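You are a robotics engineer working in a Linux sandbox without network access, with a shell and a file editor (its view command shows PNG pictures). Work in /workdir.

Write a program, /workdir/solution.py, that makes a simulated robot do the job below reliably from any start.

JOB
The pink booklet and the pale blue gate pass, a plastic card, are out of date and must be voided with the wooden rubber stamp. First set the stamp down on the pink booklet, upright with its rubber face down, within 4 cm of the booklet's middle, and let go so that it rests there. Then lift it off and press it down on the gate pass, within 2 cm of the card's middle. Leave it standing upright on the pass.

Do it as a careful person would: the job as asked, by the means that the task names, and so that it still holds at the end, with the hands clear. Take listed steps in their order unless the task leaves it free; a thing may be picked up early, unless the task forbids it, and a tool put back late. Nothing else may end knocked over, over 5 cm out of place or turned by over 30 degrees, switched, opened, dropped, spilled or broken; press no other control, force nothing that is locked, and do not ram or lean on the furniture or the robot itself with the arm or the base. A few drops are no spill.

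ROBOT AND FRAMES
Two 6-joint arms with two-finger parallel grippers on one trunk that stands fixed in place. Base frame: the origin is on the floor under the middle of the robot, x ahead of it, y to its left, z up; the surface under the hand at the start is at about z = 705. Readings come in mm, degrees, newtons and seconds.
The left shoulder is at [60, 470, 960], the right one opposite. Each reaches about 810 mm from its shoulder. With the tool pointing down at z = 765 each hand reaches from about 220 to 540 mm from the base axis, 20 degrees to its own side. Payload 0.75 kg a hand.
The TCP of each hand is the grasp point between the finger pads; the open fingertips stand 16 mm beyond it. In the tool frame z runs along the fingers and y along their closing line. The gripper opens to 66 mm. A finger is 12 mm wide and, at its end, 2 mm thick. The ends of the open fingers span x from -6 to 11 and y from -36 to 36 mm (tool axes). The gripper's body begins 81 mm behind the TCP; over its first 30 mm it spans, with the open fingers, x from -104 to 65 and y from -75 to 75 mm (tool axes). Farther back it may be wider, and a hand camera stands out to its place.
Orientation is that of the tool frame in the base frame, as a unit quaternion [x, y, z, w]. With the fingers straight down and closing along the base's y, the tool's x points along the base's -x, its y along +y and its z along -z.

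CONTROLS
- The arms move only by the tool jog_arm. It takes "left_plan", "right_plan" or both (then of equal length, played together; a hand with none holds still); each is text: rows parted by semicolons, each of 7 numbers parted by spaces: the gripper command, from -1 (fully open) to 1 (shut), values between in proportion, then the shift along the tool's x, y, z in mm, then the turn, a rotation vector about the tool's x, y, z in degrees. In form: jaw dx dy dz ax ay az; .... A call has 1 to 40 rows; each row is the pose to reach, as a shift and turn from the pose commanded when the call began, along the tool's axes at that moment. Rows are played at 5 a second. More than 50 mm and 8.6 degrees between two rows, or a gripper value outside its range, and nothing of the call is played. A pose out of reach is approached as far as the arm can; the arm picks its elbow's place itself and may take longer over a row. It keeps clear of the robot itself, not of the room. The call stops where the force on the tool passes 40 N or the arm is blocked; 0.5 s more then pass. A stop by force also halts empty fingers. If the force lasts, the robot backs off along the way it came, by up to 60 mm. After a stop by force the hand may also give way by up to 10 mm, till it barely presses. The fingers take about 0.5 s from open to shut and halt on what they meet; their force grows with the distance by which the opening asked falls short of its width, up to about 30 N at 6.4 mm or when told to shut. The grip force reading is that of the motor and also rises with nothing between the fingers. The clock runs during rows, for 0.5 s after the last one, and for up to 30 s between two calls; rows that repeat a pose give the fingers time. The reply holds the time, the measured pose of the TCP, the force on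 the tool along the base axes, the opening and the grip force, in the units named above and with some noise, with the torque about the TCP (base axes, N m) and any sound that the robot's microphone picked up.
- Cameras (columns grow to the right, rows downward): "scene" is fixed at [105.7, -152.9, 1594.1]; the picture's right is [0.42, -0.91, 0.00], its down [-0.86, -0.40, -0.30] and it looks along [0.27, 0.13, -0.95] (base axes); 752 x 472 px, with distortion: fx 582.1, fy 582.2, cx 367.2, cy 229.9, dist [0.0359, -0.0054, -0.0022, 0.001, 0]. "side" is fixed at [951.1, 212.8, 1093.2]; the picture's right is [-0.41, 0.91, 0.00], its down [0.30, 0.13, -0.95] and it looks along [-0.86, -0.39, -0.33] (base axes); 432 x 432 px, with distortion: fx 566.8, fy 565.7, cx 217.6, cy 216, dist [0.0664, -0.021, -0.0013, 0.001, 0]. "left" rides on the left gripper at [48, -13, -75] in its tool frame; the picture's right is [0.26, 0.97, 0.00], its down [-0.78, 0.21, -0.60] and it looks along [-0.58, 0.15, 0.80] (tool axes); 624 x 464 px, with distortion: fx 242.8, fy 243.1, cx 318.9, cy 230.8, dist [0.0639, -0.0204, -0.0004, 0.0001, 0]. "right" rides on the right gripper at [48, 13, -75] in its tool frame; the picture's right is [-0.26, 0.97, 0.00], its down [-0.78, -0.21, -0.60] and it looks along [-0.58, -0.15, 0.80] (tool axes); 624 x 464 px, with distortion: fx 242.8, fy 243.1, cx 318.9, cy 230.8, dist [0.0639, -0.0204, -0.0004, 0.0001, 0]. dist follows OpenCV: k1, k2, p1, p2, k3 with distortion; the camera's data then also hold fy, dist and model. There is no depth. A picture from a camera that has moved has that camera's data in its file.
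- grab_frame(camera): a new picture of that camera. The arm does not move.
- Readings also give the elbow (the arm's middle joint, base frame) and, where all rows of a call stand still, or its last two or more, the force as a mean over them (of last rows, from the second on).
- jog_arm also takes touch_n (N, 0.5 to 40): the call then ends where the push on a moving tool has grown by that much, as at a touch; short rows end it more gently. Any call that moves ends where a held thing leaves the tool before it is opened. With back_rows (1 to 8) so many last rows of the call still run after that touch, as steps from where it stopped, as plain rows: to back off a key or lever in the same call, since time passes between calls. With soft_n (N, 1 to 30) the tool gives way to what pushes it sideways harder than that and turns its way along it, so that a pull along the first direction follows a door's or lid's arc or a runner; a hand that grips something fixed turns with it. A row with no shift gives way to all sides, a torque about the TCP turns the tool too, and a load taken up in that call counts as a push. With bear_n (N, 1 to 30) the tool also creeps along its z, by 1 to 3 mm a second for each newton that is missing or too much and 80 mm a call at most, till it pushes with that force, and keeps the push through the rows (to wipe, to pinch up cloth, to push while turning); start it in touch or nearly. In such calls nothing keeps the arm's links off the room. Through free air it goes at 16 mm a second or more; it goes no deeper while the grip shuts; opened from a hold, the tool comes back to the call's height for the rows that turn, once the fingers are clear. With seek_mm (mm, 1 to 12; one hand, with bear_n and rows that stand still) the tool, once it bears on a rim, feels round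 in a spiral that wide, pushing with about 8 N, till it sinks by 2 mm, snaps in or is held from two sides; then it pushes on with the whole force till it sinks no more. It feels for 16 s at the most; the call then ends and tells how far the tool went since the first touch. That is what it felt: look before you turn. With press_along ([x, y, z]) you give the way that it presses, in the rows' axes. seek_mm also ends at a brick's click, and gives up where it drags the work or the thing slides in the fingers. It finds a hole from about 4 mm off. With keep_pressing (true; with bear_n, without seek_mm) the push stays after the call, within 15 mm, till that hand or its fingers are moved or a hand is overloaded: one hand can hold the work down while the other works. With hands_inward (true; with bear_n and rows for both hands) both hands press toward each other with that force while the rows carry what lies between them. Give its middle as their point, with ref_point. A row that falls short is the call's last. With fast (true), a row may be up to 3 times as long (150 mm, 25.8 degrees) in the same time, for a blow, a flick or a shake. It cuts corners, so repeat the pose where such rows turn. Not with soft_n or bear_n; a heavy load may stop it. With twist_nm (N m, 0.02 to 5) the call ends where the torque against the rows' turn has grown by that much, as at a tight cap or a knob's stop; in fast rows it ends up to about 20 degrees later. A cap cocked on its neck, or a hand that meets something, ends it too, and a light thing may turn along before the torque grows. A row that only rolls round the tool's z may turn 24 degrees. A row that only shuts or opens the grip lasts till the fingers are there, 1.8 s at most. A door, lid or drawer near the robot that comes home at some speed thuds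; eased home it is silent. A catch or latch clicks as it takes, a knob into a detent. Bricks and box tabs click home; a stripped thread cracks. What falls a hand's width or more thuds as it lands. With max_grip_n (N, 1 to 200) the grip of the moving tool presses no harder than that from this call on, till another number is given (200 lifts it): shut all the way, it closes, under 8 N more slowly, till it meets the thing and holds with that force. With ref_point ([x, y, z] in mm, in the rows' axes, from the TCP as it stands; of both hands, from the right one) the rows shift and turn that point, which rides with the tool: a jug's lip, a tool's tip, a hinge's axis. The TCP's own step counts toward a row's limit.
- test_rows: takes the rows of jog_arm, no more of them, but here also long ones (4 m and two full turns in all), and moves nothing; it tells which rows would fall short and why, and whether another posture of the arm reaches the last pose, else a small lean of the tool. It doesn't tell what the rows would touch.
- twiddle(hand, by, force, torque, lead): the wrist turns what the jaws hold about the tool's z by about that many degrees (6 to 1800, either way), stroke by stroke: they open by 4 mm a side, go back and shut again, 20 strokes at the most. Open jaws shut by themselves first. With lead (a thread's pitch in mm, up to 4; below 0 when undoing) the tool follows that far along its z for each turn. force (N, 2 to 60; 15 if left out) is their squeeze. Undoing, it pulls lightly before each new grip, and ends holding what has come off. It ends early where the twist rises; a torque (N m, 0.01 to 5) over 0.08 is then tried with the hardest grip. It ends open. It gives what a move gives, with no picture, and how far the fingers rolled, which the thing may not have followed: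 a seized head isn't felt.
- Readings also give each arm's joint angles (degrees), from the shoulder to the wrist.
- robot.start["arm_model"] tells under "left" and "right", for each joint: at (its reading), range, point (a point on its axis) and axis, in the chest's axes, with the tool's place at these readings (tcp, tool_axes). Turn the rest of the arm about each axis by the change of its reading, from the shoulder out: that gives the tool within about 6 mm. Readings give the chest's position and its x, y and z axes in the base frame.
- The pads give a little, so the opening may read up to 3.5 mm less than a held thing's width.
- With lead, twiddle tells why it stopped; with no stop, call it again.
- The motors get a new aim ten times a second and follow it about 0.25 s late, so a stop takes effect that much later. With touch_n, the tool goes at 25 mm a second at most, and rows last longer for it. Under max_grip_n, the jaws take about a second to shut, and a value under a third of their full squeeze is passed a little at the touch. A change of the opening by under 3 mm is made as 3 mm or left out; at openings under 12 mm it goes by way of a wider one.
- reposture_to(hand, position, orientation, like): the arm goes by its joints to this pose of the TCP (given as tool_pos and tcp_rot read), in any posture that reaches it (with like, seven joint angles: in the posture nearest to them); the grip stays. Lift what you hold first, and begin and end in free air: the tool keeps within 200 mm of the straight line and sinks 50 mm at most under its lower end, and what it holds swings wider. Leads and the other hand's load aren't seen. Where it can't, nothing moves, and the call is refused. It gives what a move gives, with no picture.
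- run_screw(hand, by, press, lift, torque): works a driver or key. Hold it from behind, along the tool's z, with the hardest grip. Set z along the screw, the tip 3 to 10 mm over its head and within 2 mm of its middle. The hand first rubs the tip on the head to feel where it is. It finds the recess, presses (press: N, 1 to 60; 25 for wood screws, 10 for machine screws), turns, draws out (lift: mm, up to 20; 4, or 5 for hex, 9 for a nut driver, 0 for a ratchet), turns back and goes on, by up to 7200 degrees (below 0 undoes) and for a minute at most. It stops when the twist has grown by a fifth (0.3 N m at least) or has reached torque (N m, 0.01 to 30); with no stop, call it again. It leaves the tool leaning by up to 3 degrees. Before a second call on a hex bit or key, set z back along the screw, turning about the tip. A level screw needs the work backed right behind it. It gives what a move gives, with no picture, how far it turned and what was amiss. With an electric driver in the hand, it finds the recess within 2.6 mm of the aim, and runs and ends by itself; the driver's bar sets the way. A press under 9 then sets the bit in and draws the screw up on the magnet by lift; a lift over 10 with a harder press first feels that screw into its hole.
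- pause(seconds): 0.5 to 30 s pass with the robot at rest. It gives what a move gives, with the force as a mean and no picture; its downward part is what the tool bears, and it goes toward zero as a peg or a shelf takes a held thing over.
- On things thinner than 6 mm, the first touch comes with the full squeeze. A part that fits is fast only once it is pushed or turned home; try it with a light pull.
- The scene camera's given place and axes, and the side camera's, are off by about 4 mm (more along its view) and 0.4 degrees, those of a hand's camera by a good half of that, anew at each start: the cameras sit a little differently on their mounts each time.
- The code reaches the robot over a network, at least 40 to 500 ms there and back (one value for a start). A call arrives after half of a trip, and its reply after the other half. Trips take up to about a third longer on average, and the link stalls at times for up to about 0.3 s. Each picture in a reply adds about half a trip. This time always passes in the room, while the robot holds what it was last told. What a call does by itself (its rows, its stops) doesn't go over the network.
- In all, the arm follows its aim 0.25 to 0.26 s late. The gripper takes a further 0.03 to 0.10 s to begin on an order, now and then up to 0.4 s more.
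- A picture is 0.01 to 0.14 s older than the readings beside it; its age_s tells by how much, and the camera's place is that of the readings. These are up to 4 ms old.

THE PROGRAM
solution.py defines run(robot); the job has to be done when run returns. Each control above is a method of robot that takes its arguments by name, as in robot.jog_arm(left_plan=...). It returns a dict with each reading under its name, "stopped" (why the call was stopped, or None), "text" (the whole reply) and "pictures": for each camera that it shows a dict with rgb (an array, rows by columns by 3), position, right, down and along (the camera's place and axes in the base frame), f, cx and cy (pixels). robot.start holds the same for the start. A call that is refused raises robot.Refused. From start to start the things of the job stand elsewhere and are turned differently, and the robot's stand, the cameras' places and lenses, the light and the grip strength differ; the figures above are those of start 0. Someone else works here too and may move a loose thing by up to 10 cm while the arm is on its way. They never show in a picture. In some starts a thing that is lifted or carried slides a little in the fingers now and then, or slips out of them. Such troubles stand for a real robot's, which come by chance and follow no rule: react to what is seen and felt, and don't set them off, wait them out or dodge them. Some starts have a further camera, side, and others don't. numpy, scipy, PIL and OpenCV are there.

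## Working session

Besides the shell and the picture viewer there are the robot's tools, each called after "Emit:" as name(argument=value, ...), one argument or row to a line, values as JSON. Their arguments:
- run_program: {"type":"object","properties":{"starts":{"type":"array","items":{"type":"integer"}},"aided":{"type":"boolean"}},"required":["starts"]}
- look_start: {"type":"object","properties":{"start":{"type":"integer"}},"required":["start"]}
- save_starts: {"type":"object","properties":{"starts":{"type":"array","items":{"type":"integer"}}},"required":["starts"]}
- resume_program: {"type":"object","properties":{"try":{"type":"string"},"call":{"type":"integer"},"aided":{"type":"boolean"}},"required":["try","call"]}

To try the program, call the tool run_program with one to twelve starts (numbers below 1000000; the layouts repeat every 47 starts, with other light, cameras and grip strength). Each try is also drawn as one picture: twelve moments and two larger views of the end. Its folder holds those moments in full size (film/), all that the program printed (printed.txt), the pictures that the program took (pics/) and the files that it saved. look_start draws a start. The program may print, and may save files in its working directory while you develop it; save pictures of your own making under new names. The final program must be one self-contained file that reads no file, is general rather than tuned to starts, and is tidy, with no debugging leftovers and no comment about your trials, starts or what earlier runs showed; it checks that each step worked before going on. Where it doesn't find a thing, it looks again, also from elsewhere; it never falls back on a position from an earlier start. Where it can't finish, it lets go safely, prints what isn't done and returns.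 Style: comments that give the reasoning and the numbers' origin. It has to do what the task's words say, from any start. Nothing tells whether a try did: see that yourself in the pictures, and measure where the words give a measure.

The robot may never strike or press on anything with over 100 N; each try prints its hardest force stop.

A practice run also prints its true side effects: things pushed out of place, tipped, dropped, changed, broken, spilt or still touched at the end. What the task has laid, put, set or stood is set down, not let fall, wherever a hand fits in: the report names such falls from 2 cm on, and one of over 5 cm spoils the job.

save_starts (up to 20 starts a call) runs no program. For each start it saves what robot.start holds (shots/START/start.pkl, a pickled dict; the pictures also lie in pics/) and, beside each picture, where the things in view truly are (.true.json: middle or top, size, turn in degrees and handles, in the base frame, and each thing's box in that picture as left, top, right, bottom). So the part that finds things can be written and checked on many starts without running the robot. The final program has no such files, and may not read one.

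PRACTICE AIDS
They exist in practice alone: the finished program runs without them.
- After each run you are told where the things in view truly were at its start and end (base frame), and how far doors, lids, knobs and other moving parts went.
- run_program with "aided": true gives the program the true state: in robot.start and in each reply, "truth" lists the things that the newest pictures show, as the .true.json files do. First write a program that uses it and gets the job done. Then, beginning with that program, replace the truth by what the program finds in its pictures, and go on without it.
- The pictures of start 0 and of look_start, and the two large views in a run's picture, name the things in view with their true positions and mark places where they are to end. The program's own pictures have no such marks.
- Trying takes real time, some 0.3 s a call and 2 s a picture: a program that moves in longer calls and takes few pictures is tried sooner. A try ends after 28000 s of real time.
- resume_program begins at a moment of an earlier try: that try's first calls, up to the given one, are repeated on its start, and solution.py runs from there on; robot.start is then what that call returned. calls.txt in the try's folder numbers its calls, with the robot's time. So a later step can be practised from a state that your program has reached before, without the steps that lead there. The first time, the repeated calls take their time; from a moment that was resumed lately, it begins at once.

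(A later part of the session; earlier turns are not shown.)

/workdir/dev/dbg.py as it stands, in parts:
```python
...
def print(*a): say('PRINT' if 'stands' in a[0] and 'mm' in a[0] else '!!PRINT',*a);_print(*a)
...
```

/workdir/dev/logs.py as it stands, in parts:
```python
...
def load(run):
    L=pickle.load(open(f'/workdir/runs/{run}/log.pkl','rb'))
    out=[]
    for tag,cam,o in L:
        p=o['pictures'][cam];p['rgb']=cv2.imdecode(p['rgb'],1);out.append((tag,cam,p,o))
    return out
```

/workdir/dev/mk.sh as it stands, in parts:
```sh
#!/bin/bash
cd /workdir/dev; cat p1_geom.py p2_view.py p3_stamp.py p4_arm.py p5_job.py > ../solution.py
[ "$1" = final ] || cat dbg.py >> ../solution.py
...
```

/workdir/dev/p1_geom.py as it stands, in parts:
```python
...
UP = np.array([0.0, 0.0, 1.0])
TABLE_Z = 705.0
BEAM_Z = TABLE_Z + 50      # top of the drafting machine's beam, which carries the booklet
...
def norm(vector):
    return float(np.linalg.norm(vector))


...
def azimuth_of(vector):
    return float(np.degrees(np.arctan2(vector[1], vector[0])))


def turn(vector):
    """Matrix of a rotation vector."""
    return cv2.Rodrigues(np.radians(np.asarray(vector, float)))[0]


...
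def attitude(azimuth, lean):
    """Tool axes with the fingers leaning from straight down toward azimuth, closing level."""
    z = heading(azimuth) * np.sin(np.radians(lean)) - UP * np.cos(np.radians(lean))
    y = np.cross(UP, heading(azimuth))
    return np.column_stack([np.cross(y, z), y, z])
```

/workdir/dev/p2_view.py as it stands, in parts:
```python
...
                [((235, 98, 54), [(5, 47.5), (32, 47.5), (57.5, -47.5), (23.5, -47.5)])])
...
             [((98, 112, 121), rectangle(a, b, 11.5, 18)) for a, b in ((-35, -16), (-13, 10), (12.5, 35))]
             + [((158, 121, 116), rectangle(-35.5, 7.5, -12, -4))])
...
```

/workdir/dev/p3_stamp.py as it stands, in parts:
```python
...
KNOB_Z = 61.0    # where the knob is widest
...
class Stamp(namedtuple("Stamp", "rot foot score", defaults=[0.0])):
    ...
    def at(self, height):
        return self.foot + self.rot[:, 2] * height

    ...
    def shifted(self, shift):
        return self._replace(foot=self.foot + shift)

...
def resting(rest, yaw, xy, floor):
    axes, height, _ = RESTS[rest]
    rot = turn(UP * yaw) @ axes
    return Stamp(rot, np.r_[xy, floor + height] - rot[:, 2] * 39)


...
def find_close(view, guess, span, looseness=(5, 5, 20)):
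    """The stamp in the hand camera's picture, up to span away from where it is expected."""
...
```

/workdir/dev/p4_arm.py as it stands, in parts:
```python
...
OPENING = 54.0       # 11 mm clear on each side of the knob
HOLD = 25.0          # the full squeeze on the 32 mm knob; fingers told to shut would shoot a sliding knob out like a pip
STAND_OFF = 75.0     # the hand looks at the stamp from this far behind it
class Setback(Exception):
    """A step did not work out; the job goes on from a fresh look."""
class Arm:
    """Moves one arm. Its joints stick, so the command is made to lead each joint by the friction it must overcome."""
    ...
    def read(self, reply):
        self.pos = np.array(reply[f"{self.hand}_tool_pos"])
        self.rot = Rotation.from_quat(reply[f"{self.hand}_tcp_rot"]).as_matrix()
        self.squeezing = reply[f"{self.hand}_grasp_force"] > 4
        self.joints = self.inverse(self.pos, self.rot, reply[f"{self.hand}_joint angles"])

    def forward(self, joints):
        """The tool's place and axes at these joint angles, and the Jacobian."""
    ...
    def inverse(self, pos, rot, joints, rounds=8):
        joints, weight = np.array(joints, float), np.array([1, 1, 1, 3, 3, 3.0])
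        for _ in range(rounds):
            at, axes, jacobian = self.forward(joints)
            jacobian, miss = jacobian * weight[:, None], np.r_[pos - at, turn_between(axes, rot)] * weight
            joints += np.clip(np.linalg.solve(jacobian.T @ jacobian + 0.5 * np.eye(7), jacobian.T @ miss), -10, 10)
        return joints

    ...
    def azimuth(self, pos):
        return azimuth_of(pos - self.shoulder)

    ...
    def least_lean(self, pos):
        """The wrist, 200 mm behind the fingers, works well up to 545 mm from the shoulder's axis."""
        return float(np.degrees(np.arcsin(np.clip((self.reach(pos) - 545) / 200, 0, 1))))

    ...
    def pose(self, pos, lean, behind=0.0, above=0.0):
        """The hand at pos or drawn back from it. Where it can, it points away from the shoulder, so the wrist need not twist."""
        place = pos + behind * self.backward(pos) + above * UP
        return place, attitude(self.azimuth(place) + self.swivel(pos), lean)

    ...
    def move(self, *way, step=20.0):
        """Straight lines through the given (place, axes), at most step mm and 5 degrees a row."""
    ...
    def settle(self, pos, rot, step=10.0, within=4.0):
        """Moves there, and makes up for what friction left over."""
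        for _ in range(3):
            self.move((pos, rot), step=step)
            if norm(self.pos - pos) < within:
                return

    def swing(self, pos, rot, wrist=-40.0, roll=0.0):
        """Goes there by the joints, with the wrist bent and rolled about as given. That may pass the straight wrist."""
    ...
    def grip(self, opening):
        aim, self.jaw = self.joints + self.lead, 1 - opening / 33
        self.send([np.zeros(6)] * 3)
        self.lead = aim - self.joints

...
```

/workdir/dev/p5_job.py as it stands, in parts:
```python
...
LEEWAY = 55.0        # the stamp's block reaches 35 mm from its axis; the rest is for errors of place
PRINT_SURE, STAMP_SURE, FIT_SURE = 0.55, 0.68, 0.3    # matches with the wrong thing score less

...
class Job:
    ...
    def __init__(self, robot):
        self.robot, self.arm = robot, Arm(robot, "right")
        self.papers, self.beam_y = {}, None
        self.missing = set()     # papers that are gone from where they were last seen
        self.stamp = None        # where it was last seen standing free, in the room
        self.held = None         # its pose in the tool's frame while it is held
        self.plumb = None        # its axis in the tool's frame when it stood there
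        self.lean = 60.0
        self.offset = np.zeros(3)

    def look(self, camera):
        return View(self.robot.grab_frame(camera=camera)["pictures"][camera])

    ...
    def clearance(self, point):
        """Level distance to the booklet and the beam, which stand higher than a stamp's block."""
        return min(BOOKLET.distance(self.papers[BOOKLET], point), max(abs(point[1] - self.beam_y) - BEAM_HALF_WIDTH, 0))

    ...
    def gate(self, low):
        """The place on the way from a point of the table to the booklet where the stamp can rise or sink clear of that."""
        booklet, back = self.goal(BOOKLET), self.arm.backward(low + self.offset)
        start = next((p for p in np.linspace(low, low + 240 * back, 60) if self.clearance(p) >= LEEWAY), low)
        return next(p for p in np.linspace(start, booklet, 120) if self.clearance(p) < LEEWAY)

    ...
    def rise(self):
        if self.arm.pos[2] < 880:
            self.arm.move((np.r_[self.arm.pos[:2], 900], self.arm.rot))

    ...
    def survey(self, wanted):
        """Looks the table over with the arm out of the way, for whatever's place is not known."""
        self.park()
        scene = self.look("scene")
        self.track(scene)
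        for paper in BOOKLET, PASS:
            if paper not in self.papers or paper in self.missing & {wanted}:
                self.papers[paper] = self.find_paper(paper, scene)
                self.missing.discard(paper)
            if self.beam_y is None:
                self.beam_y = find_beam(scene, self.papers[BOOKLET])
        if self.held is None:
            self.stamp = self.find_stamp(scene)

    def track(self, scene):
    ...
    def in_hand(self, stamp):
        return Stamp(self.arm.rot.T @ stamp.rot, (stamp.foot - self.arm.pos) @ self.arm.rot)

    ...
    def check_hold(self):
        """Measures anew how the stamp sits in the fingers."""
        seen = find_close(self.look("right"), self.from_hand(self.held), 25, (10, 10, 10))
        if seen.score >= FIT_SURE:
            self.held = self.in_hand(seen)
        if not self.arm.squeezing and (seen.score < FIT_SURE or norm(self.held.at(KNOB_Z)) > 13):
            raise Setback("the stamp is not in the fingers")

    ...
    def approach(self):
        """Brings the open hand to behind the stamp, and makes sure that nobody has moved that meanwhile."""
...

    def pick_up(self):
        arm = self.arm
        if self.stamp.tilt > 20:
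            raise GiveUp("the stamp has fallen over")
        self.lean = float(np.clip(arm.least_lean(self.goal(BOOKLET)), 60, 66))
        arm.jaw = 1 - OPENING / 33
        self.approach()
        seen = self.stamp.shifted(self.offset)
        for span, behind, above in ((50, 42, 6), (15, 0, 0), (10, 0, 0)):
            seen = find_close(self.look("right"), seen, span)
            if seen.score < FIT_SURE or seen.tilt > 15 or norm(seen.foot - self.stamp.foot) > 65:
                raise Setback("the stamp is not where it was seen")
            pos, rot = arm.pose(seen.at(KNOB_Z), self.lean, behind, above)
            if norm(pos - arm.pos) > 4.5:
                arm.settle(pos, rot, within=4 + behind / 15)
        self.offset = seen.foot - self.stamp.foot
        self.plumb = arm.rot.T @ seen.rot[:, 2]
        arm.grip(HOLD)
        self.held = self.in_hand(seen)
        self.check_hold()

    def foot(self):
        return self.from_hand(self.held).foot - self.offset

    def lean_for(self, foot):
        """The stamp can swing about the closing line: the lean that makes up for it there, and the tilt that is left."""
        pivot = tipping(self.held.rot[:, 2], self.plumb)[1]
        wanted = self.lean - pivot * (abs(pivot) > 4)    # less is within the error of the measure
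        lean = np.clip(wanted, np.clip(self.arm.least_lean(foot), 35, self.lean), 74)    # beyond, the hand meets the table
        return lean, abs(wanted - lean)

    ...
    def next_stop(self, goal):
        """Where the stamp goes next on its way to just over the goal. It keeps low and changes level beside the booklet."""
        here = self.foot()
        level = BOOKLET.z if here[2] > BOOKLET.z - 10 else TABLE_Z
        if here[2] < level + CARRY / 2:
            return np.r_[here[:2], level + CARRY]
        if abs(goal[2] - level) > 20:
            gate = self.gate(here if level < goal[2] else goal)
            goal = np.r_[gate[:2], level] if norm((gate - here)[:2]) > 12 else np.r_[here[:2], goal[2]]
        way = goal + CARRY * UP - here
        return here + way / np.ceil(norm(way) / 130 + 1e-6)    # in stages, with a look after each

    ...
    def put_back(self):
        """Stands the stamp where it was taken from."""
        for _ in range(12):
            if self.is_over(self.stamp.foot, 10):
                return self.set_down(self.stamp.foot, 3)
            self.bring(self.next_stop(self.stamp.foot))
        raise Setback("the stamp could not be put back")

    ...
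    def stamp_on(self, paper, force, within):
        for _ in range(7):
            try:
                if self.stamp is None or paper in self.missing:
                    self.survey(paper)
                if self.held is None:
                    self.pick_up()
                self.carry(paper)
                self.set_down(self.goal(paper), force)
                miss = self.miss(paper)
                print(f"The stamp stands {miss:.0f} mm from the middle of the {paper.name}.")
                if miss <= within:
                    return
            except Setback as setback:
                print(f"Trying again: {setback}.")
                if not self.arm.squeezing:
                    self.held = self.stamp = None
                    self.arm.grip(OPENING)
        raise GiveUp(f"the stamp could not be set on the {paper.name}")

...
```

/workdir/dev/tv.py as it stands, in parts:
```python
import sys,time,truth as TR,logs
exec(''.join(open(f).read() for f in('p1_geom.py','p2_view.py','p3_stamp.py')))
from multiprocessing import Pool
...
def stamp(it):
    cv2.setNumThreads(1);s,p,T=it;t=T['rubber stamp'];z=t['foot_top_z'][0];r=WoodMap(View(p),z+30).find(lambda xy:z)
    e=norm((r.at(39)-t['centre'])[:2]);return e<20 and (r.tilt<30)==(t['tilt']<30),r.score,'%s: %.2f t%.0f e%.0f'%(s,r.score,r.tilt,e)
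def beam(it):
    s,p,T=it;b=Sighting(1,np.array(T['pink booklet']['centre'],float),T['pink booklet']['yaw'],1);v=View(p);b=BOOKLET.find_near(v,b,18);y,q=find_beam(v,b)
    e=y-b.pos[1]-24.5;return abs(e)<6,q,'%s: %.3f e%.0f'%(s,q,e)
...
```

```bash
cd /workdir/dev; python3 - <<'EOF'
s=open('p4_arm.py').read()
s=s.replace("HOLD = 25.0 ","HOLD = 23.0 ")
open('p4_arm.py','w').write(s)
s=open('p5_job.py').read()
a=s.index('    def pick_up(self):');b=s.index('    def foot(self):')
s=s[:a]+'''    def close_in(self, pose_at):
        """Steers the open fingers round the knob by the hand's camera, and grips.

        pose_at(knob, share) is the hand's pose with that share of its last stretch still to go.
        """
        arm, seen = self.arm, self.stamp.shifted(self.offset)
        for span, share in (50, 1), (15, 0), (10, 0):
            seen = find_close(self.look("right"), seen, span)
            if seen.score < FIT_SURE or abs(seen.tilt - self.stamp.tilt) > 20 or norm(seen.foot - self.stamp.foot) > 65:
                raise Setback("the stamp is not where it was seen")
            pos, rot = pose_at(seen.at(KNOB_Z), share)
            if norm(pos - arm.pos) > 4.5:
                arm.settle(pos, rot, within=4 + 3 * share)
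        self.offset = seen.foot - self.stamp.foot
        self.plumb = arm.rot.T @ seen.rot[:, 2]
        arm.grip(HOLD)
        self.held = self.in_hand(seen)
        self.check_hold()

    def pick_up(self):
        """Takes the standing stamp from behind, a little under the knob's middle so that it has some way to slide."""
        self.lean = float(np.clip(self.arm.least_lean(self.goal(BOOKLET)), 60, 66))
        # Closing fingers drag the stamp to their middle, and a booklet with it: let that be toward the beam.
        toward_beam = np.clip(self.beam_y - self.papers[BOOKLET].pos[1], -3, 3) * (self.stamp.foot[2] > BEAM_Z - 10)
        self.approach()
        self.close_in(lambda knob, share: self.arm.pose(knob + (0, toward_beam, -2), self.lean, 42 * share, 8 * share))

    def take_lying(self, pointing, lean):
        """Takes a fallen stamp by the knob from above; the fingertips, 16 mm beyond the TCP, stay just off the table."""
        arm, rot = self.arm, attitude(pointing, lean)
        knob = self.stamp.at(KNOB_Z) + self.offset
        self.rise()
        arm.swing(knob - 70 * rot[:, 2] + 70 * UP, rot, wrist=40 - lean, roll=wrapped(arm.azimuth(knob) - pointing))
        arm.move((knob - 70 * rot[:, 2] + 20 * UP, rot))
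        self.close_in(lambda knob, share: (knob + 7 * UP - 35 * share * rot[:, 2], rot))

    def stand_up(self):
        """Rights a fallen stamp. That takes a steep hand, with room round it and short reach, so it is first laid ready."""
        arm, knob, along = self.arm, self.stamp.at(KNOB_Z), azimuth_of(self.stamp.rot[:, 2])
        spot = max(WORK_SPOTS, key=lambda spot: norm(spot - self.papers[PASS].pos))
        if norm(knob - spot) > 60 or abs(wrapped(along - 90, 180)) > 30:
            # The fingers clear the neck while they point within 35 degrees of its line.
            skew = np.clip(wrapped(arm.azimuth(knob) - along, 180), -35, 35)
            self.take_lying(arm.azimuth(knob) - wrapped(arm.azimuth(knob) - along, 180) + skew, 40)
            height, laid = arm.pos[2], spot + self.offset + 24 * UP
            rot = attitude(90 + skew, 40)    # this lays it along y
            arm.move((arm.pos + 12 * UP, arm.rot), (np.r_[laid[:2], height + 12], rot), (laid, rot), step=12)
            arm.grip(OPENING)
            self.held = self.stamp = None
            return
        self.take_lying(along, MOST_LEAN - 90)
        self.rise()
        self.lean, self.plumb = MOST_LEAN, UP @ attitude(0, MOST_LEAN)
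        self.stamp = resting("upright", 0, spot[:2], TABLE_Z)
        arm.swing(*arm.pose(spot + self.offset + 170 * UP, MOST_LEAN))
        self.put_back()

'''+s[b:]
s=s.replace('''PRINT_SURE, STAMP''','''MOST_LEAN = 74.0     # beyond this the hand's body comes too near the table
WORK_SPOTS = np.array([(360, -170, TABLE_Z), (360, -290, TABLE_Z)])    # on the open table before the right arm
PRINT_SURE, STAMP''')
s=s.replace("self.lean), 74)    # beyond, the hand meets the table","self.lean), MOST_LEAN)")
s=s.replace('''            goal = np.r_[gate[:2], level] if norm((gate - here)[:2]) > 12 else np.r_[here[:2], goal[2]]
''','''            is_clear = norm((gate - here)[:2]) < 12 or (goal[2] < level and self.clearance(here) > LEEWAY)
            goal = np.r_[here[:2], goal[2]] if is_clear else np.r_[gate[:2], level]
''')
s=s.replace('''                if self.held is None:
                    self.pick_up()
''','''                if self.held is None and self.stamp.tilt > 20:
                    self.stand_up()
                    continue
                if self.held is None:
                    self.pick_up()
''')
s=s.replace("for _ in range(7):","for _ in range(10):")
s=s.replace('''        self.offset = np.zeros(3)

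    def look''','''        self.offset = np.zeros(3)
        self.arm.jaw = 1 - OPENING / 33

    def look''')
open('p5_job.py','w').write(s)
s=open('p1_geom.py').read()
s=s.replace('''def turn(vector):''','''def wrapped(angle, period=360):
    return (angle + period / 2) % period - period / 2


def turn(vector):''')
open('p1_geom.py','w').write(s)
EOF
grep -n "jaw" p4_arm.py p5_job.py; python3 - <<'EOF'
import pickle,numpy as np
exec(''.join(open('/workdir/dev/'+f).read() for f in('p1_geom.py','p2_view.py','p3_stamp.py','p4_arm.py')))
import glob
st=pickle.load(open(sorted(glob.glob('/workdir/shots/*/start.pkl'))[0],'rb'))
class R: start=st
a=Arm(R,'right');print(a.axis.round(2),a.zero)
for k,pt,l in (((360,-170,800),90,-16),((360,-170,800),-90,-16),((360,-290,800),-90,-16),((420,-20,800),100,40),((420,-20,800),0,40),((360,-170,730),125,40),((360,-290,730),125,40)):
  k=np.array(k,float)
  for sg in (1,-1):
    q=a.inverse(k,attitude(pt,l),[a.azimuth(k),30,0,120,0,40-l,sg*wrapped(a.azimuth(k)-pt)],40);print(k,pt,l,sg,q.round(),round(norm(a.forward(q)[0]-k)))
EOF
```

```text
p4_arm.py:16:        self.robot, self.hand, self.jaw = robot, hand, -1.0
p4_arm.py:85:        plan = "; ".join(" ".join(f"{value:.2f}" for value in (self.jaw, *row)) for row in rows)
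p4_arm.py:148:        aim, self.jaw = self.joints + self.lead, 1 - opening / 33
p5_job.py:27:        self.arm.jaw = 1 - OPENING / 33
[[ 0.    0.    1.  ]
 [-0.55  0.84  0.  ]
 [ 0.    0.    0.  ]
 [-0.55  0.84  0.  ]
 [ 0.77  0.51 -0.39]
 [-0.55  0.84 -0.  ]
 [-0.01 -0.01 -1.  ]] [ 3.3350e+01  1.6100e+00  0.0000e+00  1.1146e+02 -3.0000e-02  6.7440e+01
  3.3160e+01]
[ 360. -170.  800.] 90 -16 1 [ 50.  36.   0.  91. -11.  67. -35.] 0
[ 360. -170.  800.] 90 -16 -1 [ 50.  36.   0.  91. -11.  67. -35.] 0
[ 360. -170.  800.] -90 -16 1 [ 39.  25.   0. 111.  22.  36. 112.] 0
[ 360. -170.  800.] -90 -16 -1 [  39.   25.    0.  111.   22.   36. -248.] 0
[ 360. -290.  800.] -90 -16 1 [ 23.  17.   0. 126.  27.  34.  90.] 0
[ 360. -290.  800.] -90 -16 -1 [  23.   17.    0.  126.   27.   34. -270.] 0
[420. -20. 800.] 100 40 1 [ 40.  46.   0.  80.  52.  45. -95.] 0
[420. -20. 800.] 100 40 -1 [  40.   46.    0.   80. -128.  -45.   85.] 0
[420. -20. 800.] 0 40 1 [ 63.  47.   0.  78. -51.  47.  96.] 0
[420. -20. 800.] 0 40 -1 [ 63.  47.   0.  78. 129. -47. -84.] 0
[ 360. -170.  730.] 125 40 1 [  28.   45.    0.  101.   52.   54. -137.] 0
[ 360. -170.  730.] 125 40 -1 [  28.   45.    0.  101. -128.  -54.   43.] 0
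[ 360. -290.  730.] 125 40 1 [  11.   41.    0.  111.   45.   56. -149.] 0
[ 360. -290.  730.] 125 40 -1 [  11.   41.    0.  111. -135.  -56.   31.] 0
```

```bash
cd /workdir; ls; ls dev; wc -l dev/p*.py; cat dev/mk.sh; cat dev/p1_geom.py dev/p2_view.py
```

```text
dev
pics
runs
shots
solution.py
start0
aided1.py
aided2.py
camfit.py
dbg.py
kin.py
km.py
logs.py
m1.png
m2.png
mk.sh
mont.py
motion.py
p1_geom.py
p2_view.py
p3_stamp.py
p4_arm.py
p4_old.txt
p5_job.py
p5_old.txt
probe.py
probe2.py
rect.py
sh.py
sm.sh
t3.py
t4.py
tex.npz
tr.sh
truth.py
tune2.py
tv.py
vis0.py
vis1.py
vis2.py
vis3.py
   66 dev/p1_geom.py
  158 dev/p2_view.py
  188 dev/p3_stamp.py
  165 dev/p4_arm.py
  391 dev/p5_job.py
   22 dev/probe.py
   22 dev/probe2.py
 1012 total
#!/bin/bash
cd /workdir/dev; cat p1_geom.py p2_view.py p3_stamp.py p4_arm.py p5_job.py > ../solution.py
[ "$1" = final ] || cat dbg.py >> ../solution.py
python3 -c "exec(open('/workdir/solution.py').read())" && wc -l ../solution.py
"""Void the booklet and the gate pass with the rubber stamp.

The right hand holds the stamp by its knob, with the fingers leaning well forward: that
reaches the booklet, and leaves the stamp in sight of the camera overhead. The hand truly
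stands some way off its readings, so every step is steered by sight: the grasp by the hand's
own camera, the setting down by the scene camera, which sees stamp and paper together.
Lengths are in mm, angles in degrees, forces in N.
"""
import copy
import itertools
from collections import namedtuple

import cv2
import numpy as np
from scipy.spatial.transform import Rotation

UP = np.array([0.0, 0.0, 1.0])
TABLE_Z = 705.0
BEAM_Z = TABLE_Z + 50      # top of the drafting machine's beam, which carries the booklet
BEAM_HALF_WIDTH = 34.0
REGION = np.array([195.0, -480.0]), np.array([660.0, 300.0])   # the table within the arm's reach


def norm(vector):
    return float(np.linalg.norm(vector))


def heading(azimuth):
    return np.array([np.cos(np.radians(azimuth)), np.sin(np.radians(azimuth)), 0.0])


def azimuth_of(vector):
    return float(np.degrees(np.arctan2(vector[1], vector[0])))


def wrapped(angle, period=360):
    return (angle + period / 2) % period - period / 2


def turn(vector):
    """Matrix of a rotation vector."""
    return cv2.Rodrigues(np.radians(np.asarray(vector, float)))[0]


def turn_between(a, b):
    """Rotation vector that takes the axes a to the axes b."""
    return Rotation.from_matrix(b @ a.T).as_rotvec(degrees=True)


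def angle_between(a, b):
    return float(np.degrees(np.arccos(np.clip(a @ b, -1, 1))))


def tipping(a, b):
    """Rotation vector that takes the direction a to the direction b the shortest way."""
    axis = np.cross(a, b)
    return axis / (norm(axis) + 1e-9) * angle_between(a, b)


def attitude(azimuth, lean):
    """Tool axes with the fingers leaning from straight down toward azimuth, closing level."""
    z = heading(azimuth) * np.sin(np.radians(lean)) - UP * np.cos(np.radians(lean))
    y = np.cross(UP, heading(azimuth))
    return np.column_stack([np.cross(y, z), y, z])


# ---------------------------------------------------------------- pictures

def sample(image, pixels):
    return cv2.remap(image, pixels.astype(np.float32), None, cv2.INTER_LINEAR)


def ramp(values, zero, one):
    return np.clip((values - zero) / (one - zero), 0, 1)


def correlate(image, pattern):
    return cv2.matchTemplate(np.float32(image), np.float32(pattern), cv2.TM_CCORR)


def peak(score):
    """The highest value of a map and its (column, row)."""
    _, top, _, at = cv2.minMaxLoc(score)
    return top, np.array(at)


class View:
    """One picture with its camera, and colour maps that do not depend on the light."""

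    def __init__(self, picture):
        self.lens = picture
        self.rgb = picture["rgb"].astype(np.float32)
        self.origin = np.array(picture["position"], float)
        self.axes = Rotation.from_matrix([picture["right"], picture["down"], picture["along"]]).as_matrix()
        # Ratios of the colours stay the same in shadow; the white table gives the camera's cast.
        log = np.log(cv2.GaussianBlur(self.rgb, (0, 0), 0.7) + 8)
        red, yellow, value = log[..., 0] - log[..., 1], log[..., 1] - log[..., 2], self.rgb.max(axis=2)
        self.light = log.mean(axis=2)
        white = (np.abs(red) < 0.15) & (np.abs(yellow - 0.1) < 0.3) & (self.light > 4.6) & (value < 250)
        self.red, self.yellow = (c - (np.median(c[white]) if white.any() else 0) for c in (red, yellow))
        # The stamp's wood has yellow 0.2 to 0.6 and red 0.15 to 0.45; orange print is far redder.
        self.wood = ramp(self.yellow, 0.08, 0.2) * ramp(self.red, 0.05, 0.13) * np.maximum(ramp(self.red, 0.7, 0.5), 0.3)
        # The arms are near black: what they cover is unknown. Specks of that tone are print.
        black = np.uint8((value < 0.38 * np.percentile(value, 85)) & (self.wood < 0.3))
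        black = cv2.morphologyEx(black, cv2.MORPH_OPEN, np.ones((5, 5), np.uint8))
        self.clear = 1 - np.float32(cv2.dilate(black, np.ones((3, 3), np.uint8)))

    def project(self, points):
        q = (points - self.origin) @ self.axes.T
        x, y = (np.clip(q[..., i] / np.maximum(q[..., 2], 1.0), -1.9, 1.9) for i in (0, 1))
        k1, k2, p1, p2 = self.lens["dist"][:4]
        r2 = np.minimum(x * x + y * y, 3.0)    # the lens formula folds back beyond the picture
        radial = 1 + k1 * r2 + k2 * r2 * r2
        u = x * radial + 2 * p1 * x * y + p2 * (r2 + 2 * x * x)
        v = y * radial + 2 * p2 * x * y + p1 * (r2 + 2 * y * y)
        return np.stack([self.lens["f"] * u + self.lens["cx"], self.lens["fy"] * v + self.lens["cy"]], axis=-1)

    def hiding(self, parts):
        """The same view with these convex bodies counted as out of sight."""
        view = copy.copy(self)
        view.clear = self.clear.copy()
        for part in parts:
            hull = cv2.convexHull(np.int32(np.round(self.project(part))))
            cv2.polylines(cv2.fillConvexPoly(view.clear, hull, 0), [hull], True, 0, 5)
        return view

    def from_above(self, maps, low, high, z, cell):
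        """Maps laid onto the level z, x along the columns from low to high; each cell is a mean of four."""
        counts = np.ceil((high - low) / cell).astype(int) + 1
        x, y = np.meshgrid(*(start + (np.arange(2 * n) - 0.5) * cell / 2 for start, n in zip(low, counts)))
        pixels = self.project(np.dstack([x, y, np.full_like(x, z)]))
        return [cv2.resize(sample(m, pixels), tuple(counts), interpolation=cv2.INTER_AREA) for m in maps]


# ---------------------------------------------------------------- booklet, pass and beam

def rectangle(x0, x1, y0, y1):
    return [(x0, y0), (x1, y0), (x1, y1), (x0, y1)]


def contrast(rgb, valid):
    """Local contrast in lightness and colour, levelled so that faint print counts like a hard shadow."""
    log = np.log(rgb + 12)
    tone = np.dstack([0.6 * log.mean(axis=2), log[..., 0] - log[..., 1], log[..., 1] - log[..., 2]])
    valid = np.float32(valid)[..., None]
    fine, wide = (cv2.GaussianBlur(tone * valid, (0, 0), s) / (cv2.GaussianBlur(valid, (0, 0), s)[..., None] + 1e-4)
                  for s in (0.7, 4.0))
    band = (fine - wide) * valid
    return band / np.sqrt((band ** 2).sum(axis=2, keepdims=True) + 0.05 ** 2)


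Sighting = namedtuple("Sighting", "score pos yaw in_sight")


class Print:
    """A flat printed thing, found by matching a drawing of it to the view from above."""

    def __init__(self, name, half, z, cell, paper, patches):
        self.name, self.half, self.z, self.cell = name, np.array(half, float), z, cell
        self.patches = [(paper, rectangle(-half[0], half[0], -half[1], half[1]))] + patches
        self.radius = int(norm(half) / cell) + 4

    def drawing(self, yaw):
        size, fine = 2 * self.radius + 1, 4

        def paint(canvas, polygon, colour):
            cells = np.array(polygon) @ turn(UP * yaw)[:2, :2].T / self.cell + self.radius + 0.5
            return cv2.fillPoly(canvas, [np.int32(np.round(cells * fine - 0.5))], colour)

        rgb = np.full((size * fine, size * fine, 3), (190, 190, 177), np.float32)   # the table
        for colour, polygon in self.patches:
            paint(rgb, polygon, colour)
        hx, hy = self.half + 2.5 * self.cell    # a rim of table, so that the outline counts
        mask = paint(np.zeros(rgb.shape[:2], np.float32), rectangle(-hx, hx, -hy, hy), 1)
        rgb, mask = (cv2.resize(a, (size, size), interpolation=cv2.INTER_AREA) for a in (rgb, mask))
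        return contrast(rgb, np.ones_like(mask)) * mask[..., None], mask

    def match(self, view, low, high, yaws):
        pad = self.radius * self.cell
        rgb, clear, wood = view.from_above((view.rgb, view.clear, view.wood), low - pad, high + pad, self.z, self.cell)
        clear = clear > 0.99
        image, found = contrast(rgb, clear), []
        for yaw in yaws:
            pattern, mask = self.drawing(yaw)
            own = (pattern ** 2).sum(axis=2)
            # Normalised correlation over the part in sight; the constant terms mark down blank or hidden places.
            in_sight = correlate(clear, own) / own.sum()
            power = (correlate((image ** 2).sum(axis=2), mask) + 0.05 * own.sum()) * (0.75 * in_sight + 0.25) * own.sum()
            not_wood = ramp(correlate(clear * wood, mask) / (correlate(clear, mask) + 1), 0.6, 0.3)
            score, at = peak(not_wood * correlate(image, pattern) / np.sqrt(power))
            found.append(Sighting(score, np.r_[low + at * self.cell, self.z], yaw, in_sight[at[1], at[0]]))
        return max(found, key=lambda sighting: sighting.score)

    def find_near(self, view, guess, span):
        yaws = guess.yaw + np.arange(-6, 7, 3)
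        return self.match(view, guess.pos[:2] - span, guess.pos[:2] + span, yaws)

    def find(self, view, region=REGION):
        return self.find_near(view, self.match(view, *region, range(0, 360, 10)), 3 * self.cell)

    def distance(self, sighting, point):
        """How far a point lies outside the outline, seen from above."""
        local = (turn(UP * sighting.yaw).T @ (point - sighting.pos))[:2]
        return norm(np.maximum(np.abs(local) - self.half, 0))


# Sizes and print as measured on the things: the booklet's orange band; the pass's dark title and red "expired".
BOOKLET = Print("booklet", (95, 47.5), BEAM_Z + 2, 3.0, (235, 195, 195),
                [((235, 98, 54), [(5, 47.5), (32, 47.5), (57.5, -47.5), (23.5, -47.5)])])
PASS = Print("gate pass", (43, 27), TABLE_Z + 1, 2.0, (186, 198, 197),
             [((98, 112, 121), rectangle(a, b, 11.5, 18)) for a, b in ((-35, -16), (-13, 10), (12.5, 35))]
             + [((158, 121, 116), rectangle(-35.5, 7.5, -12, -4))])


def find_beam(view, booklet):
    """The y of the middle of the beam, which runs along x: a bright strip between dark sides."""
    low, high = booklet.pos[:2] + (-160, -90), booklet.pos[:2] + (160, 90)
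    light, clear = view.from_above((view.light, np.ones_like(view.light)), low, high, BEAM_Z, 1.0)
    rise = (np.clip(light[4:] - light[:-4], -0.3, 0.3) * (np.minimum(clear[4:], clear[:-4]) > 0.99)).mean(axis=1)
    width = int(2 * BEAM_HALF_WIDTH)
    strip = np.minimum(rise[:-width], -rise[width:])
    return low[1] + strip.argmax() + 2 + BEAM_HALF_WIDTH
```

```bash
cd /workdir; cat dev/p3_stamp.py dev/p4_arm.py
```

```text
# ---------------------------------------------------------------- the stamp

def lathe(*profile):
    """Points on rings of the given (height, radius)."""
    return np.array([radius * heading(a) + UP * z for z, radius in profile for a in np.arange(0, 360, 11.25)])


def slab(*profile):
    """Points on rounded rectangles of the given (height, inset from the 62 by 32 block, corner radius)."""
    return np.array([((31 - inset - r, 16 - inset - r, z) + r * heading(a)) * (sx, sy, 1)
                     for z, inset, r in profile for sx in (-1, 1) for sy in (-1, 1) for a in (0, 45, 90)])


# The stamp's measured shape as convex parts, from the middle of its rubber face upward.
RUBBER = slab((0, 1, 0.1), (4, 1, 0.1))
WOOD = [slab((4, 3.2, 0.1), (5, 1, 2.2), (7.2, 0, 3.2), (13.8, 0, 3.2), (16, 1, 2.2), (17, 3.2, 0.1)),
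        lathe((17, 8.6), (36, 7.2)),
        lathe((36, 7.2), (46, 11.5), (54, 14.8), (60, 16), (66, 15.4), (70, 13.5), (73, 9.8), (78, 0))]
LABEL = np.array([(x, 16.0, z) for x in (-27, 27) for z in (5.5, 15.5)])
KNOB_Z = 61.0    # where the knob is widest
# How it can come to rest: its axes, the height of its middle, and the turn after which it looks the same.
RESTS = {"upright": (np.eye(3), 39, 180), "label up": (turn([90, 0, 0]), 16, 360),
         "label down": (turn([-90, 0, 0]), 16, 360), "on its end": (turn([0, 107, 0]), 22, 360)}


class Stamp(namedtuple("Stamp", "rot foot score", defaults=[0.0])):
    """A pose of the stamp, and how well a picture bore it out."""

    def at(self, height):
        return self.foot + self.rot[:, 2] * height

    def place(self, points):
        return points @ self.rot.T + self.foot

    def parts(self):
        return [self.place(part) for part in [RUBBER] + WOOD]

    def shifted(self, shift):
        return self._replace(foot=self.foot + shift)

    @property
    def tilt(self):
        return angle_between(self.rot[:, 2], UP)


def resting(rest, yaw, xy, floor):
    axes, height, _ = RESTS[rest]
    rot = turn(UP * yaw) @ axes
    return Stamp(rot, np.r_[xy, floor + height] - rot[:, 2] * 39)


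class WoodMap:
    """Wood as seen from above on one level, for finding the stamp by its silhouette."""
    CELL, PAD = 1.5, 160

    def __init__(self, view, z):
        self.eye, self.z, self.low = view.origin, z, REGION[0] - self.PAD
        self.wood, clear = view.from_above((view.wood, view.clear), self.low, REGION[1] + self.PAD, z, self.CELL)
        # Brown things far longer than the stamp (the table's ledge, the bin bags) count neither for nor against.
        long = cv2.morphologyEx(np.uint8(self.wood > 0.25), cv2.MORPH_OPEN, np.ones((91, 5), np.uint8))
        self.known = clear * (1 - cv2.dilate(long, np.ones((5, 5), np.uint8)))

    def cells(self, points):
        on_level = self.eye + (points - self.eye) * (self.z - self.eye[2]) / (points[:, 2:] - self.eye[2])
        return (on_level[:, :2] - self.low) / self.CELL

    def match(self, stamp, span, free_rim=0.6):
        """Shifts the stamp level by up to span, to where most wood lies within its outline and least round it."""
        # Parts from back to front: 1 for wood, 2 for the rubber and the label where they face the camera.
        sight = (self.eye - stamp.foot) @ stamp.rot
        parts = [(RUBBER, 2)] + [(part, 1) for part in WOOD] + [(RUBBER, 2)] * (stamp.tilt > 45 and bool(sight[2] < 0))
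        parts += [(LABEL, 2)] * bool(stamp.rot[2, 1] > 0.7)
        parts = [(self.cells(stamp.place(part)), kind) for part, kind in parts]
        cells = np.vstack([part for part, _ in parts])
        corner = np.floor(cells.min(axis=0)) - 8
        size = np.int32(np.minimum(cells.max(axis=0) + 9 - corner, 200))
        drawn = np.zeros(size[::-1], np.uint8)
        for part, kind in parts:
            cv2.fillConvexPoly(drawn, cv2.convexHull(np.int32(np.round(part - corner))), kind)
        inside = np.uint8(drawn == 1)
        rim = cv2.dilate(np.uint8(drawn > 0), np.ones((15, 15), np.uint8)) - cv2.dilate(inside, np.ones((3, 3), np.uint8))
        reach = int(span / self.CELL) + 1
        window = np.dstack(np.meshgrid(*(np.arange(-reach, n + reach) + c for n, c in zip(size, corner))))
        wood, known = sample(self.wood, window), sample(self.known, window)
        # Overlap of outline and wood over their union; the last term marks down places mostly out of sight.
        union = 0.8 * correlate(known, inside) + correlate(wood * known, rim) + 0.2 * inside.sum()
        stands_free = ramp(correlate(known * (1 - wood), rim) / rim.sum(), 0.0, free_rim)
        score, at = peak(stands_free * correlate(wood * known, inside) / union)
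        return Stamp(stamp.rot, stamp.foot + np.r_[(at - reach) * self.CELL, 0], score)

    def find_at(self, xy, span, floor_at, rests=tuple(RESTS)):
        tries = [(self.match(resting(rest, yaw, xy, floor_at(xy)), span), rest, yaw)
                 for rest in rests for yaw in range(0, RESTS[rest][2], 30)]
        stamp, rest, yaw = max(tries, key=lambda t: t[0].score + 0.04 * (t[1] == "upright"))
        xy = stamp.at(39)[:2]
        return max((self.match(resting(rest, yaw + more, xy, floor_at(xy)), 6) for more in range(-15, 16, 5)),
                   key=lambda s: s.score)

    def find(self, floor_at, most_y=REGION[1][1]):
        blobs = cv2.GaussianBlur(self.wood * self.known, (0, 0), 7) - 0.8 * cv2.GaussianBlur(self.wood * self.known, (0, 0), 18)
        edge = int(self.PAD / self.CELL)
        blobs, found = blobs[edge:int((most_y - self.low[1]) / self.CELL), edge:-edge].copy(), []
        for _ in range(6):
            _, at = peak(blobs)
            cv2.circle(blobs, at.tolist(), 30, -1, -1)
            found.append(self.find_at(REGION[0] + at * self.CELL, 30, floor_at))
        return max(found, key=lambda s: s.score)


def outline(view, stamp):
    """Points of the model, 3 pixels apart, along the wood's outline in a picture, and their outward normals there."""
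    hulls, points, normals = [], [], []
    for part in WOOD:
        pixels = view.project(stamp.place(part))
        order = cv2.convexHull(np.float32(pixels), returnPoints=False)[:, 0]
        edge = np.roll(pixels[order], -1, axis=0) - pixels[order]
        length = np.linalg.norm(edge, axis=1) + 1e-9
        hulls.append((part[order], pixels[order], edge[:, ::-1] * (1, -1) / length[:, None], length))
    for hull in hulls:
        corners, _, normal, length = hull
        run = np.r_[0, np.cumsum(length)]
        along = np.arange(0, run[-1], 3.0)
        i = np.searchsorted(run, along, side="right") - 1
        on_edge = corners[i] + ((along - run[i]) / length[i])[:, None] * (np.roll(corners, -1, axis=0) - corners)[i]
        pixels, keep = view.project(stamp.place(on_edge)), on_edge[:, 2] > 8    # lower down, wood meets rubber or label
        for other in hulls:
            if other is not hull:
                keep &= (pixels @ other[2].T - (other[1] * other[2]).sum(axis=1)).max(axis=1) > 0.7
        points.append(on_edge[keep])
        normals.append(normal[i][keep])
    return np.vstack(points), np.vstack(normals)


def nearest_edges(view, pixels, normals, reach):
    """Along each normal, how far off the likeliest edge with wood behind it lies, and its strength."""
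    steps = np.arange(-reach - 3, reach + 3.01, 0.5)
    lines = pixels[:, None] + steps[:, None] * normals[:, None]
    wood, yellow, red, light = (sample(m, lines) for m in (view.wood, view.yellow, view.red, view.light))
    yellow, red, light = (m[:, 4:-8] - m[:, 8:-4] for m in (yellow, red, light))
    change = np.sqrt(np.maximum(yellow, 0) ** 2 + 0.5 * red ** 2 + 0.3 * light ** 2)
    behind = (wood[:, :-12] + wood[:, 2:-10]) / 2
    strength = change / (change + 0.25) * (0.15 + behind) * np.exp(-0.5 * (steps[6:-6] / reach) ** 2)
    in_picture = ((pixels > 3) & (pixels < np.array(view.wood.shape[::-1]) - 4)).all(axis=1)
    return steps[6:-6][strength.argmax(axis=1)], strength.max(axis=1) * in_picture


def fit_outline(view, guess, looseness):
    """Full pose of the stamp in a close picture, by drawing the model's outline onto the picture's edges.

    looseness: how far the guess may be off, as a turn about x, y and z.
    """
    stamp, prior = guess, np.diag(1 / np.r_[30, 30, 30, looseness] ** 2)
    for reach in (12, 12, 8, 8, 5, 5, 3, 3, 3):
        points, normals = outline(view, stamp)
        if len(points) < 20:
            return guess._replace(score=0.0)
        points, middle = stamp.place(points), stamp.at(40)
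        pixels = view.project(points)
        offset, strength = nearest_edges(view, pixels, normals, reach)
        by_shift = np.stack([((view.project(points + 0.1 * e) - pixels) * normals).sum(axis=1) / 0.1 for e in np.eye(3)], 1)
        jacobian = np.hstack([by_shift, np.radians(np.cross(points - middle, by_shift))])
        step, pull = np.zeros(6), prior @ np.r_[0, 0, 0, turn_between(stamp.rot, guess.rot)]
        for scale in np.maximum(reach / np.array([1, 2, 4, 5]), 0.8):    # stray edges lose weight step by step
            weight = 2.7 * (strength / reach / (1 + ((jacobian @ step - offset) / scale) ** 2)) ** 2
            step = np.linalg.solve(jacobian.T @ (weight[:, None] * jacobian) + prior, jacobian.T @ (weight * offset) + pull)
        rot = turn(step[3:]) @ stamp.rot
        score = (strength * (np.abs(offset) < 1.6)).sum() / max((strength > 0).sum(), 0.5 * len(points))
        stamp = Stamp(rot, middle + step[:3] - rot[:, 2] * 40, score)
    return stamp


def find_close(view, guess, span, looseness=(5, 5, 20)):
    """The stamp in the hand camera's picture, up to span away from where it is expected."""
    middle = guess.at(40)
    parts = [view.project(guess.place(part)) for part in WOOD]
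    corner = np.floor(np.vstack(parts).min(axis=0)) - 10
    size = np.int32(np.vstack(parts).max(axis=0) + 11 - corner)
    silhouette = np.zeros(size[::-1], np.float32)
    for part in parts:
        cv2.fillConvexPoly(silhouette, cv2.convexHull(np.int32(np.round(part - corner))), 1)
    reach = int(span * view.lens["f"] / norm(middle - view.origin))
    window = np.dstack(np.meshgrid(*(np.arange(-reach, n + reach) + c for n, c in zip(size, corner))))
    _, at = peak(correlate(sample(view.wood * ramp(view.yellow, 0.1, 0.4), window), silhouette - cv2.GaussianBlur(silhouette, (0, 0), 4)))
    by_shift = np.stack([view.project(middle + e) - view.project(middle) for e in np.eye(3)], axis=1)
    starts = guess, guess.shifted(np.linalg.pinv(by_shift) @ (at - reach))
    return max((fit_outline(view, start, looseness) for start in starts), key=lambda s: s.score)


# ---------------------------------------------------------------- the arm

OPENING = 54.0       # 11 mm clear on each side of the knob
HOLD = 23.0          # the full squeeze on the 32 mm knob; fingers told to shut would shoot a sliding knob out like a pip
STAND_OFF = 75.0     # the hand looks at the stamp from this far behind it


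class Setback(Exception):
    """A step did not work out; the job goes on from a fresh look."""


class Arm:
    """Moves one arm. Its joints stick, so the command is made to lead each joint by the friction it must overcome."""

    def __init__(self, robot, hand):
        self.robot, self.hand, self.jaw = robot, hand, -1.0
        model, chest = robot.start["arm_model"][hand], np.array(robot.start["chest position"])
        self.zero, self.axis, self.pivot = np.array(model["at"]), np.array(model["axis"]), model["point"] + chest
        self.home = model["tcp"] + chest, Rotation.from_matrix(np.transpose(model["tool_axes"])).as_matrix()
        self.shoulder = self.pivot[1]
        self.lead = np.zeros(7)    # commanded less measured joint angles
        self.read(robot.start)

    def read(self, reply):
        self.pos = np.array(reply[f"{self.hand}_tool_pos"])
        self.rot = Rotation.from_quat(reply[f"{self.hand}_tcp_rot"]).as_matrix()
        self.squeezing = reply[f"{self.hand}_grasp_force"] > 4
        self.joints = self.inverse(self.pos, self.rot, reply[f"{self.hand}_joint angles"])

    def forward(self, joints):
        """The tool's place and axes at these joint angles, and the Jacobian."""
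        rot, shift, axes, pivots = np.eye(3), np.zeros(3), [], []
        for axis, pivot, angle in zip(self.axis, self.pivot, joints - self.zero):
            axes.append(rot @ axis)
            pivots.append(rot @ pivot + shift)
            rot = rot @ turn(axis * angle)
            shift = pivots[-1] - rot @ pivot
        pos = rot @ self.home[0] + shift
        return pos, rot @ self.home[1], np.vstack([np.radians(np.cross(axes, pos - pivots)).T, np.transpose(axes)])

    def inverse(self, pos, rot, joints, rounds=8):
        joints, weight = np.array(joints, float), np.array([1, 1, 1, 3, 3, 3.0])
        for _ in range(rounds):
            at, axes, jacobian = self.forward(joints)
            jacobian, miss = jacobian * weight[:, None], np.r_[pos - at, turn_between(axes, rot)] * weight
            joints += np.clip(np.linalg.solve(jacobian.T @ jacobian + 0.5 * np.eye(7), jacobian.T @ miss), -10, 10)
        return joints

    def reach(self, pos):
        return norm((pos - self.shoulder)[:2])

    def azimuth(self, pos):
        return azimuth_of(pos - self.shoulder)

    def polar(self, azimuth, reach, z):
        return np.r_[(self.shoulder + reach * heading(azimuth))[:2], z]

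    def least_lean(self, pos):
        """The wrist, 200 mm behind the fingers, works well up to 545 mm from the shoulder's axis."""
        return float(np.degrees(np.arcsin(np.clip((self.reach(pos) - 545) / 200, 0, 1))))

    def swivel(self, pos):
        """How far the leaning hand must turn out of the arm's plane to keep off the robot's slab, at pos and behind it."""
        for swivel in range(0, 150, 2):
            pointing = self.azimuth(pos) + swivel
            least_x = np.interp(pointing, (30, 110, 135), (340, 225, 205))    # as test_rows gives it near the table
            if pos[0] - STAND_OFF * max(heading(pointing)[0], 0) > least_x + 15 or pointing > 135:
                break
        return swivel

    def backward(self, pos):
        return -heading(self.azimuth(pos) + self.swivel(pos))

    def pose(self, pos, lean, behind=0.0, above=0.0):
        """The hand at pos or drawn back from it. Where it can, it points away from the shoulder, so the wrist need not twist."""
        place = pos + behind * self.backward(pos) + above * UP
        return place, attitude(self.azimuth(place) + self.swivel(pos), lean)

    def friction_band(self, pos):
        """The measured leads at which each joint starts to turn back and forth; the shoulder's grows with reach."""
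        lift = np.interp(self.reach(pos), [420, 690], [1.05, 2.2])
        return np.array([-0.1, -lift, 0, -0.55, 0, -0.3, 0]), np.array([0.1, 0.65, 0, 0.55, 0, 0.3, 0])

    def send(self, rows, **options):
        plan = "; ".join(" ".join(f"{value:.2f}" for value in (self.jaw, *row)) for row in rows)
        reply = self.robot.jog_arm(**{f"{self.hand}_plan": plan}, **options)
        self.read(reply)
        return reply

    def follow(self, postures):
        """Plays a list of joint angles."""
        joints, lead, aims = self.joints, self.lead, [self.joints + self.lead]
        for posture in postures:
            low, high = self.friction_band(self.forward(posture)[0])
            change = posture - joints
            new_lead = np.where(change > 0.08, np.maximum(high, lead), np.where(change < -0.08, np.minimum(low, lead), lead))
            if np.abs(new_lead - lead).max() > 0.8:    # a row of its own takes up the slack
                aims.append(joints + new_lead)
            joints, lead = posture, new_lead
            aims.append(joints + lead)
        poses = [self.forward(aim)[:2] for aim in aims]
        for first in range(0, len(poses) - 1, 40):
            pos, rot = poses[first]
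            reply = self.send([np.r_[(p - pos) @ rot, turn_between(rot, r) @ rot] for p, r in poses[first + 1:first + 41]])
            if reply["stopped"]:    # the command then stays where the arm is
                self.lead = np.zeros(7)
                raise Setback(f"the {self.hand} arm was stopped: {reply['stopped']}")
        self.note_aim(aims[-1])
        if norm(self.pos - self.forward(joints)[0]) > 25:
            raise Setback(f"the {self.hand} arm fell short")

    def note_aim(self, aim):
        low, high = self.friction_band(self.pos)
        self.lead = np.clip(aim - self.joints, low - 0.3, high + 0.3)

    def move(self, *way, step=20.0):
        """Straight lines through the given (place, axes), at most step mm and 5 degrees a row."""
        pos, rot, postures = self.pos, self.rot, [self.joints]
        for to_pos, to_rot in way:
            spin = turn_between(rot, to_rot)
            count = int(max(norm(to_pos - pos) / step, norm(spin) / 5)) + 1
            for share in np.arange(1, count + 1) / count:
                postures.append(self.inverse(pos + share * (to_pos - pos), turn(share * spin) @ rot, postures[-1]))
            pos, rot = to_pos, to_rot
        self.follow(postures[1:])

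    def settle(self, pos, rot, step=10.0, within=4.0):
        """Moves there, and makes up for what friction left over."""
        for _ in range(3):
            self.move((pos, rot), step=step)
            if norm(self.pos - pos) < within:
                return

    def swing(self, pos, rot, wrist=-40.0, roll=0.0):
        """Goes there by the joints, with the wrist bent and rolled about as given. That may pass the straight wrist."""
        posture = self.inverse(pos, rot, [self.azimuth(pos), 30, 0, 120, 0, wrist, roll], rounds=40)
        try:
            reply = self.robot.reposture_to(hand=self.hand, position=pos.tolist(), like=posture.tolist(),
                                            orientation=Rotation.from_matrix(rot).as_quat().tolist())
        except self.robot.Refused as refusal:
            raise Setback(f"the {self.hand} arm cannot get there: {refusal}")
        self.read(reply)
        self.note_aim(self.joints if reply["stopped"] else self.inverse(pos, rot, self.joints))
        if reply["stopped"]:
            raise Setback(f"the {self.hand} arm was stopped: {reply['stopped']}")

    def grip(self, opening):
        aim, self.jaw = self.joints + self.lead, 1 - opening / 33
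        self.send([np.zeros(6)] * 3)
        self.lead = aim - self.joints

    def bear_down(self, force, seconds):
        """Sinks straight down till the tool pushes with that force, then lets up so that the hand won't drop as it opens.

        Returns how far it sank.
        """
        up, height = UP @ self.rot, self.pos[2]
        reply = self.send([np.zeros(6)] * int(5 * seconds), bear_n=force, press_along=(-up).tolist())
        sunk, self.lead = height - self.pos[2], np.zeros(7)
        if reply["stopped"]:
            raise Setback(f"the press was stopped: {reply['stopped']}")
        self.send([np.r_[up * (force + 8), 0, 0, 0]] * 2)    # the arm gives about 1 mm a newton, and sticks over 8 mm
        return sunk
```

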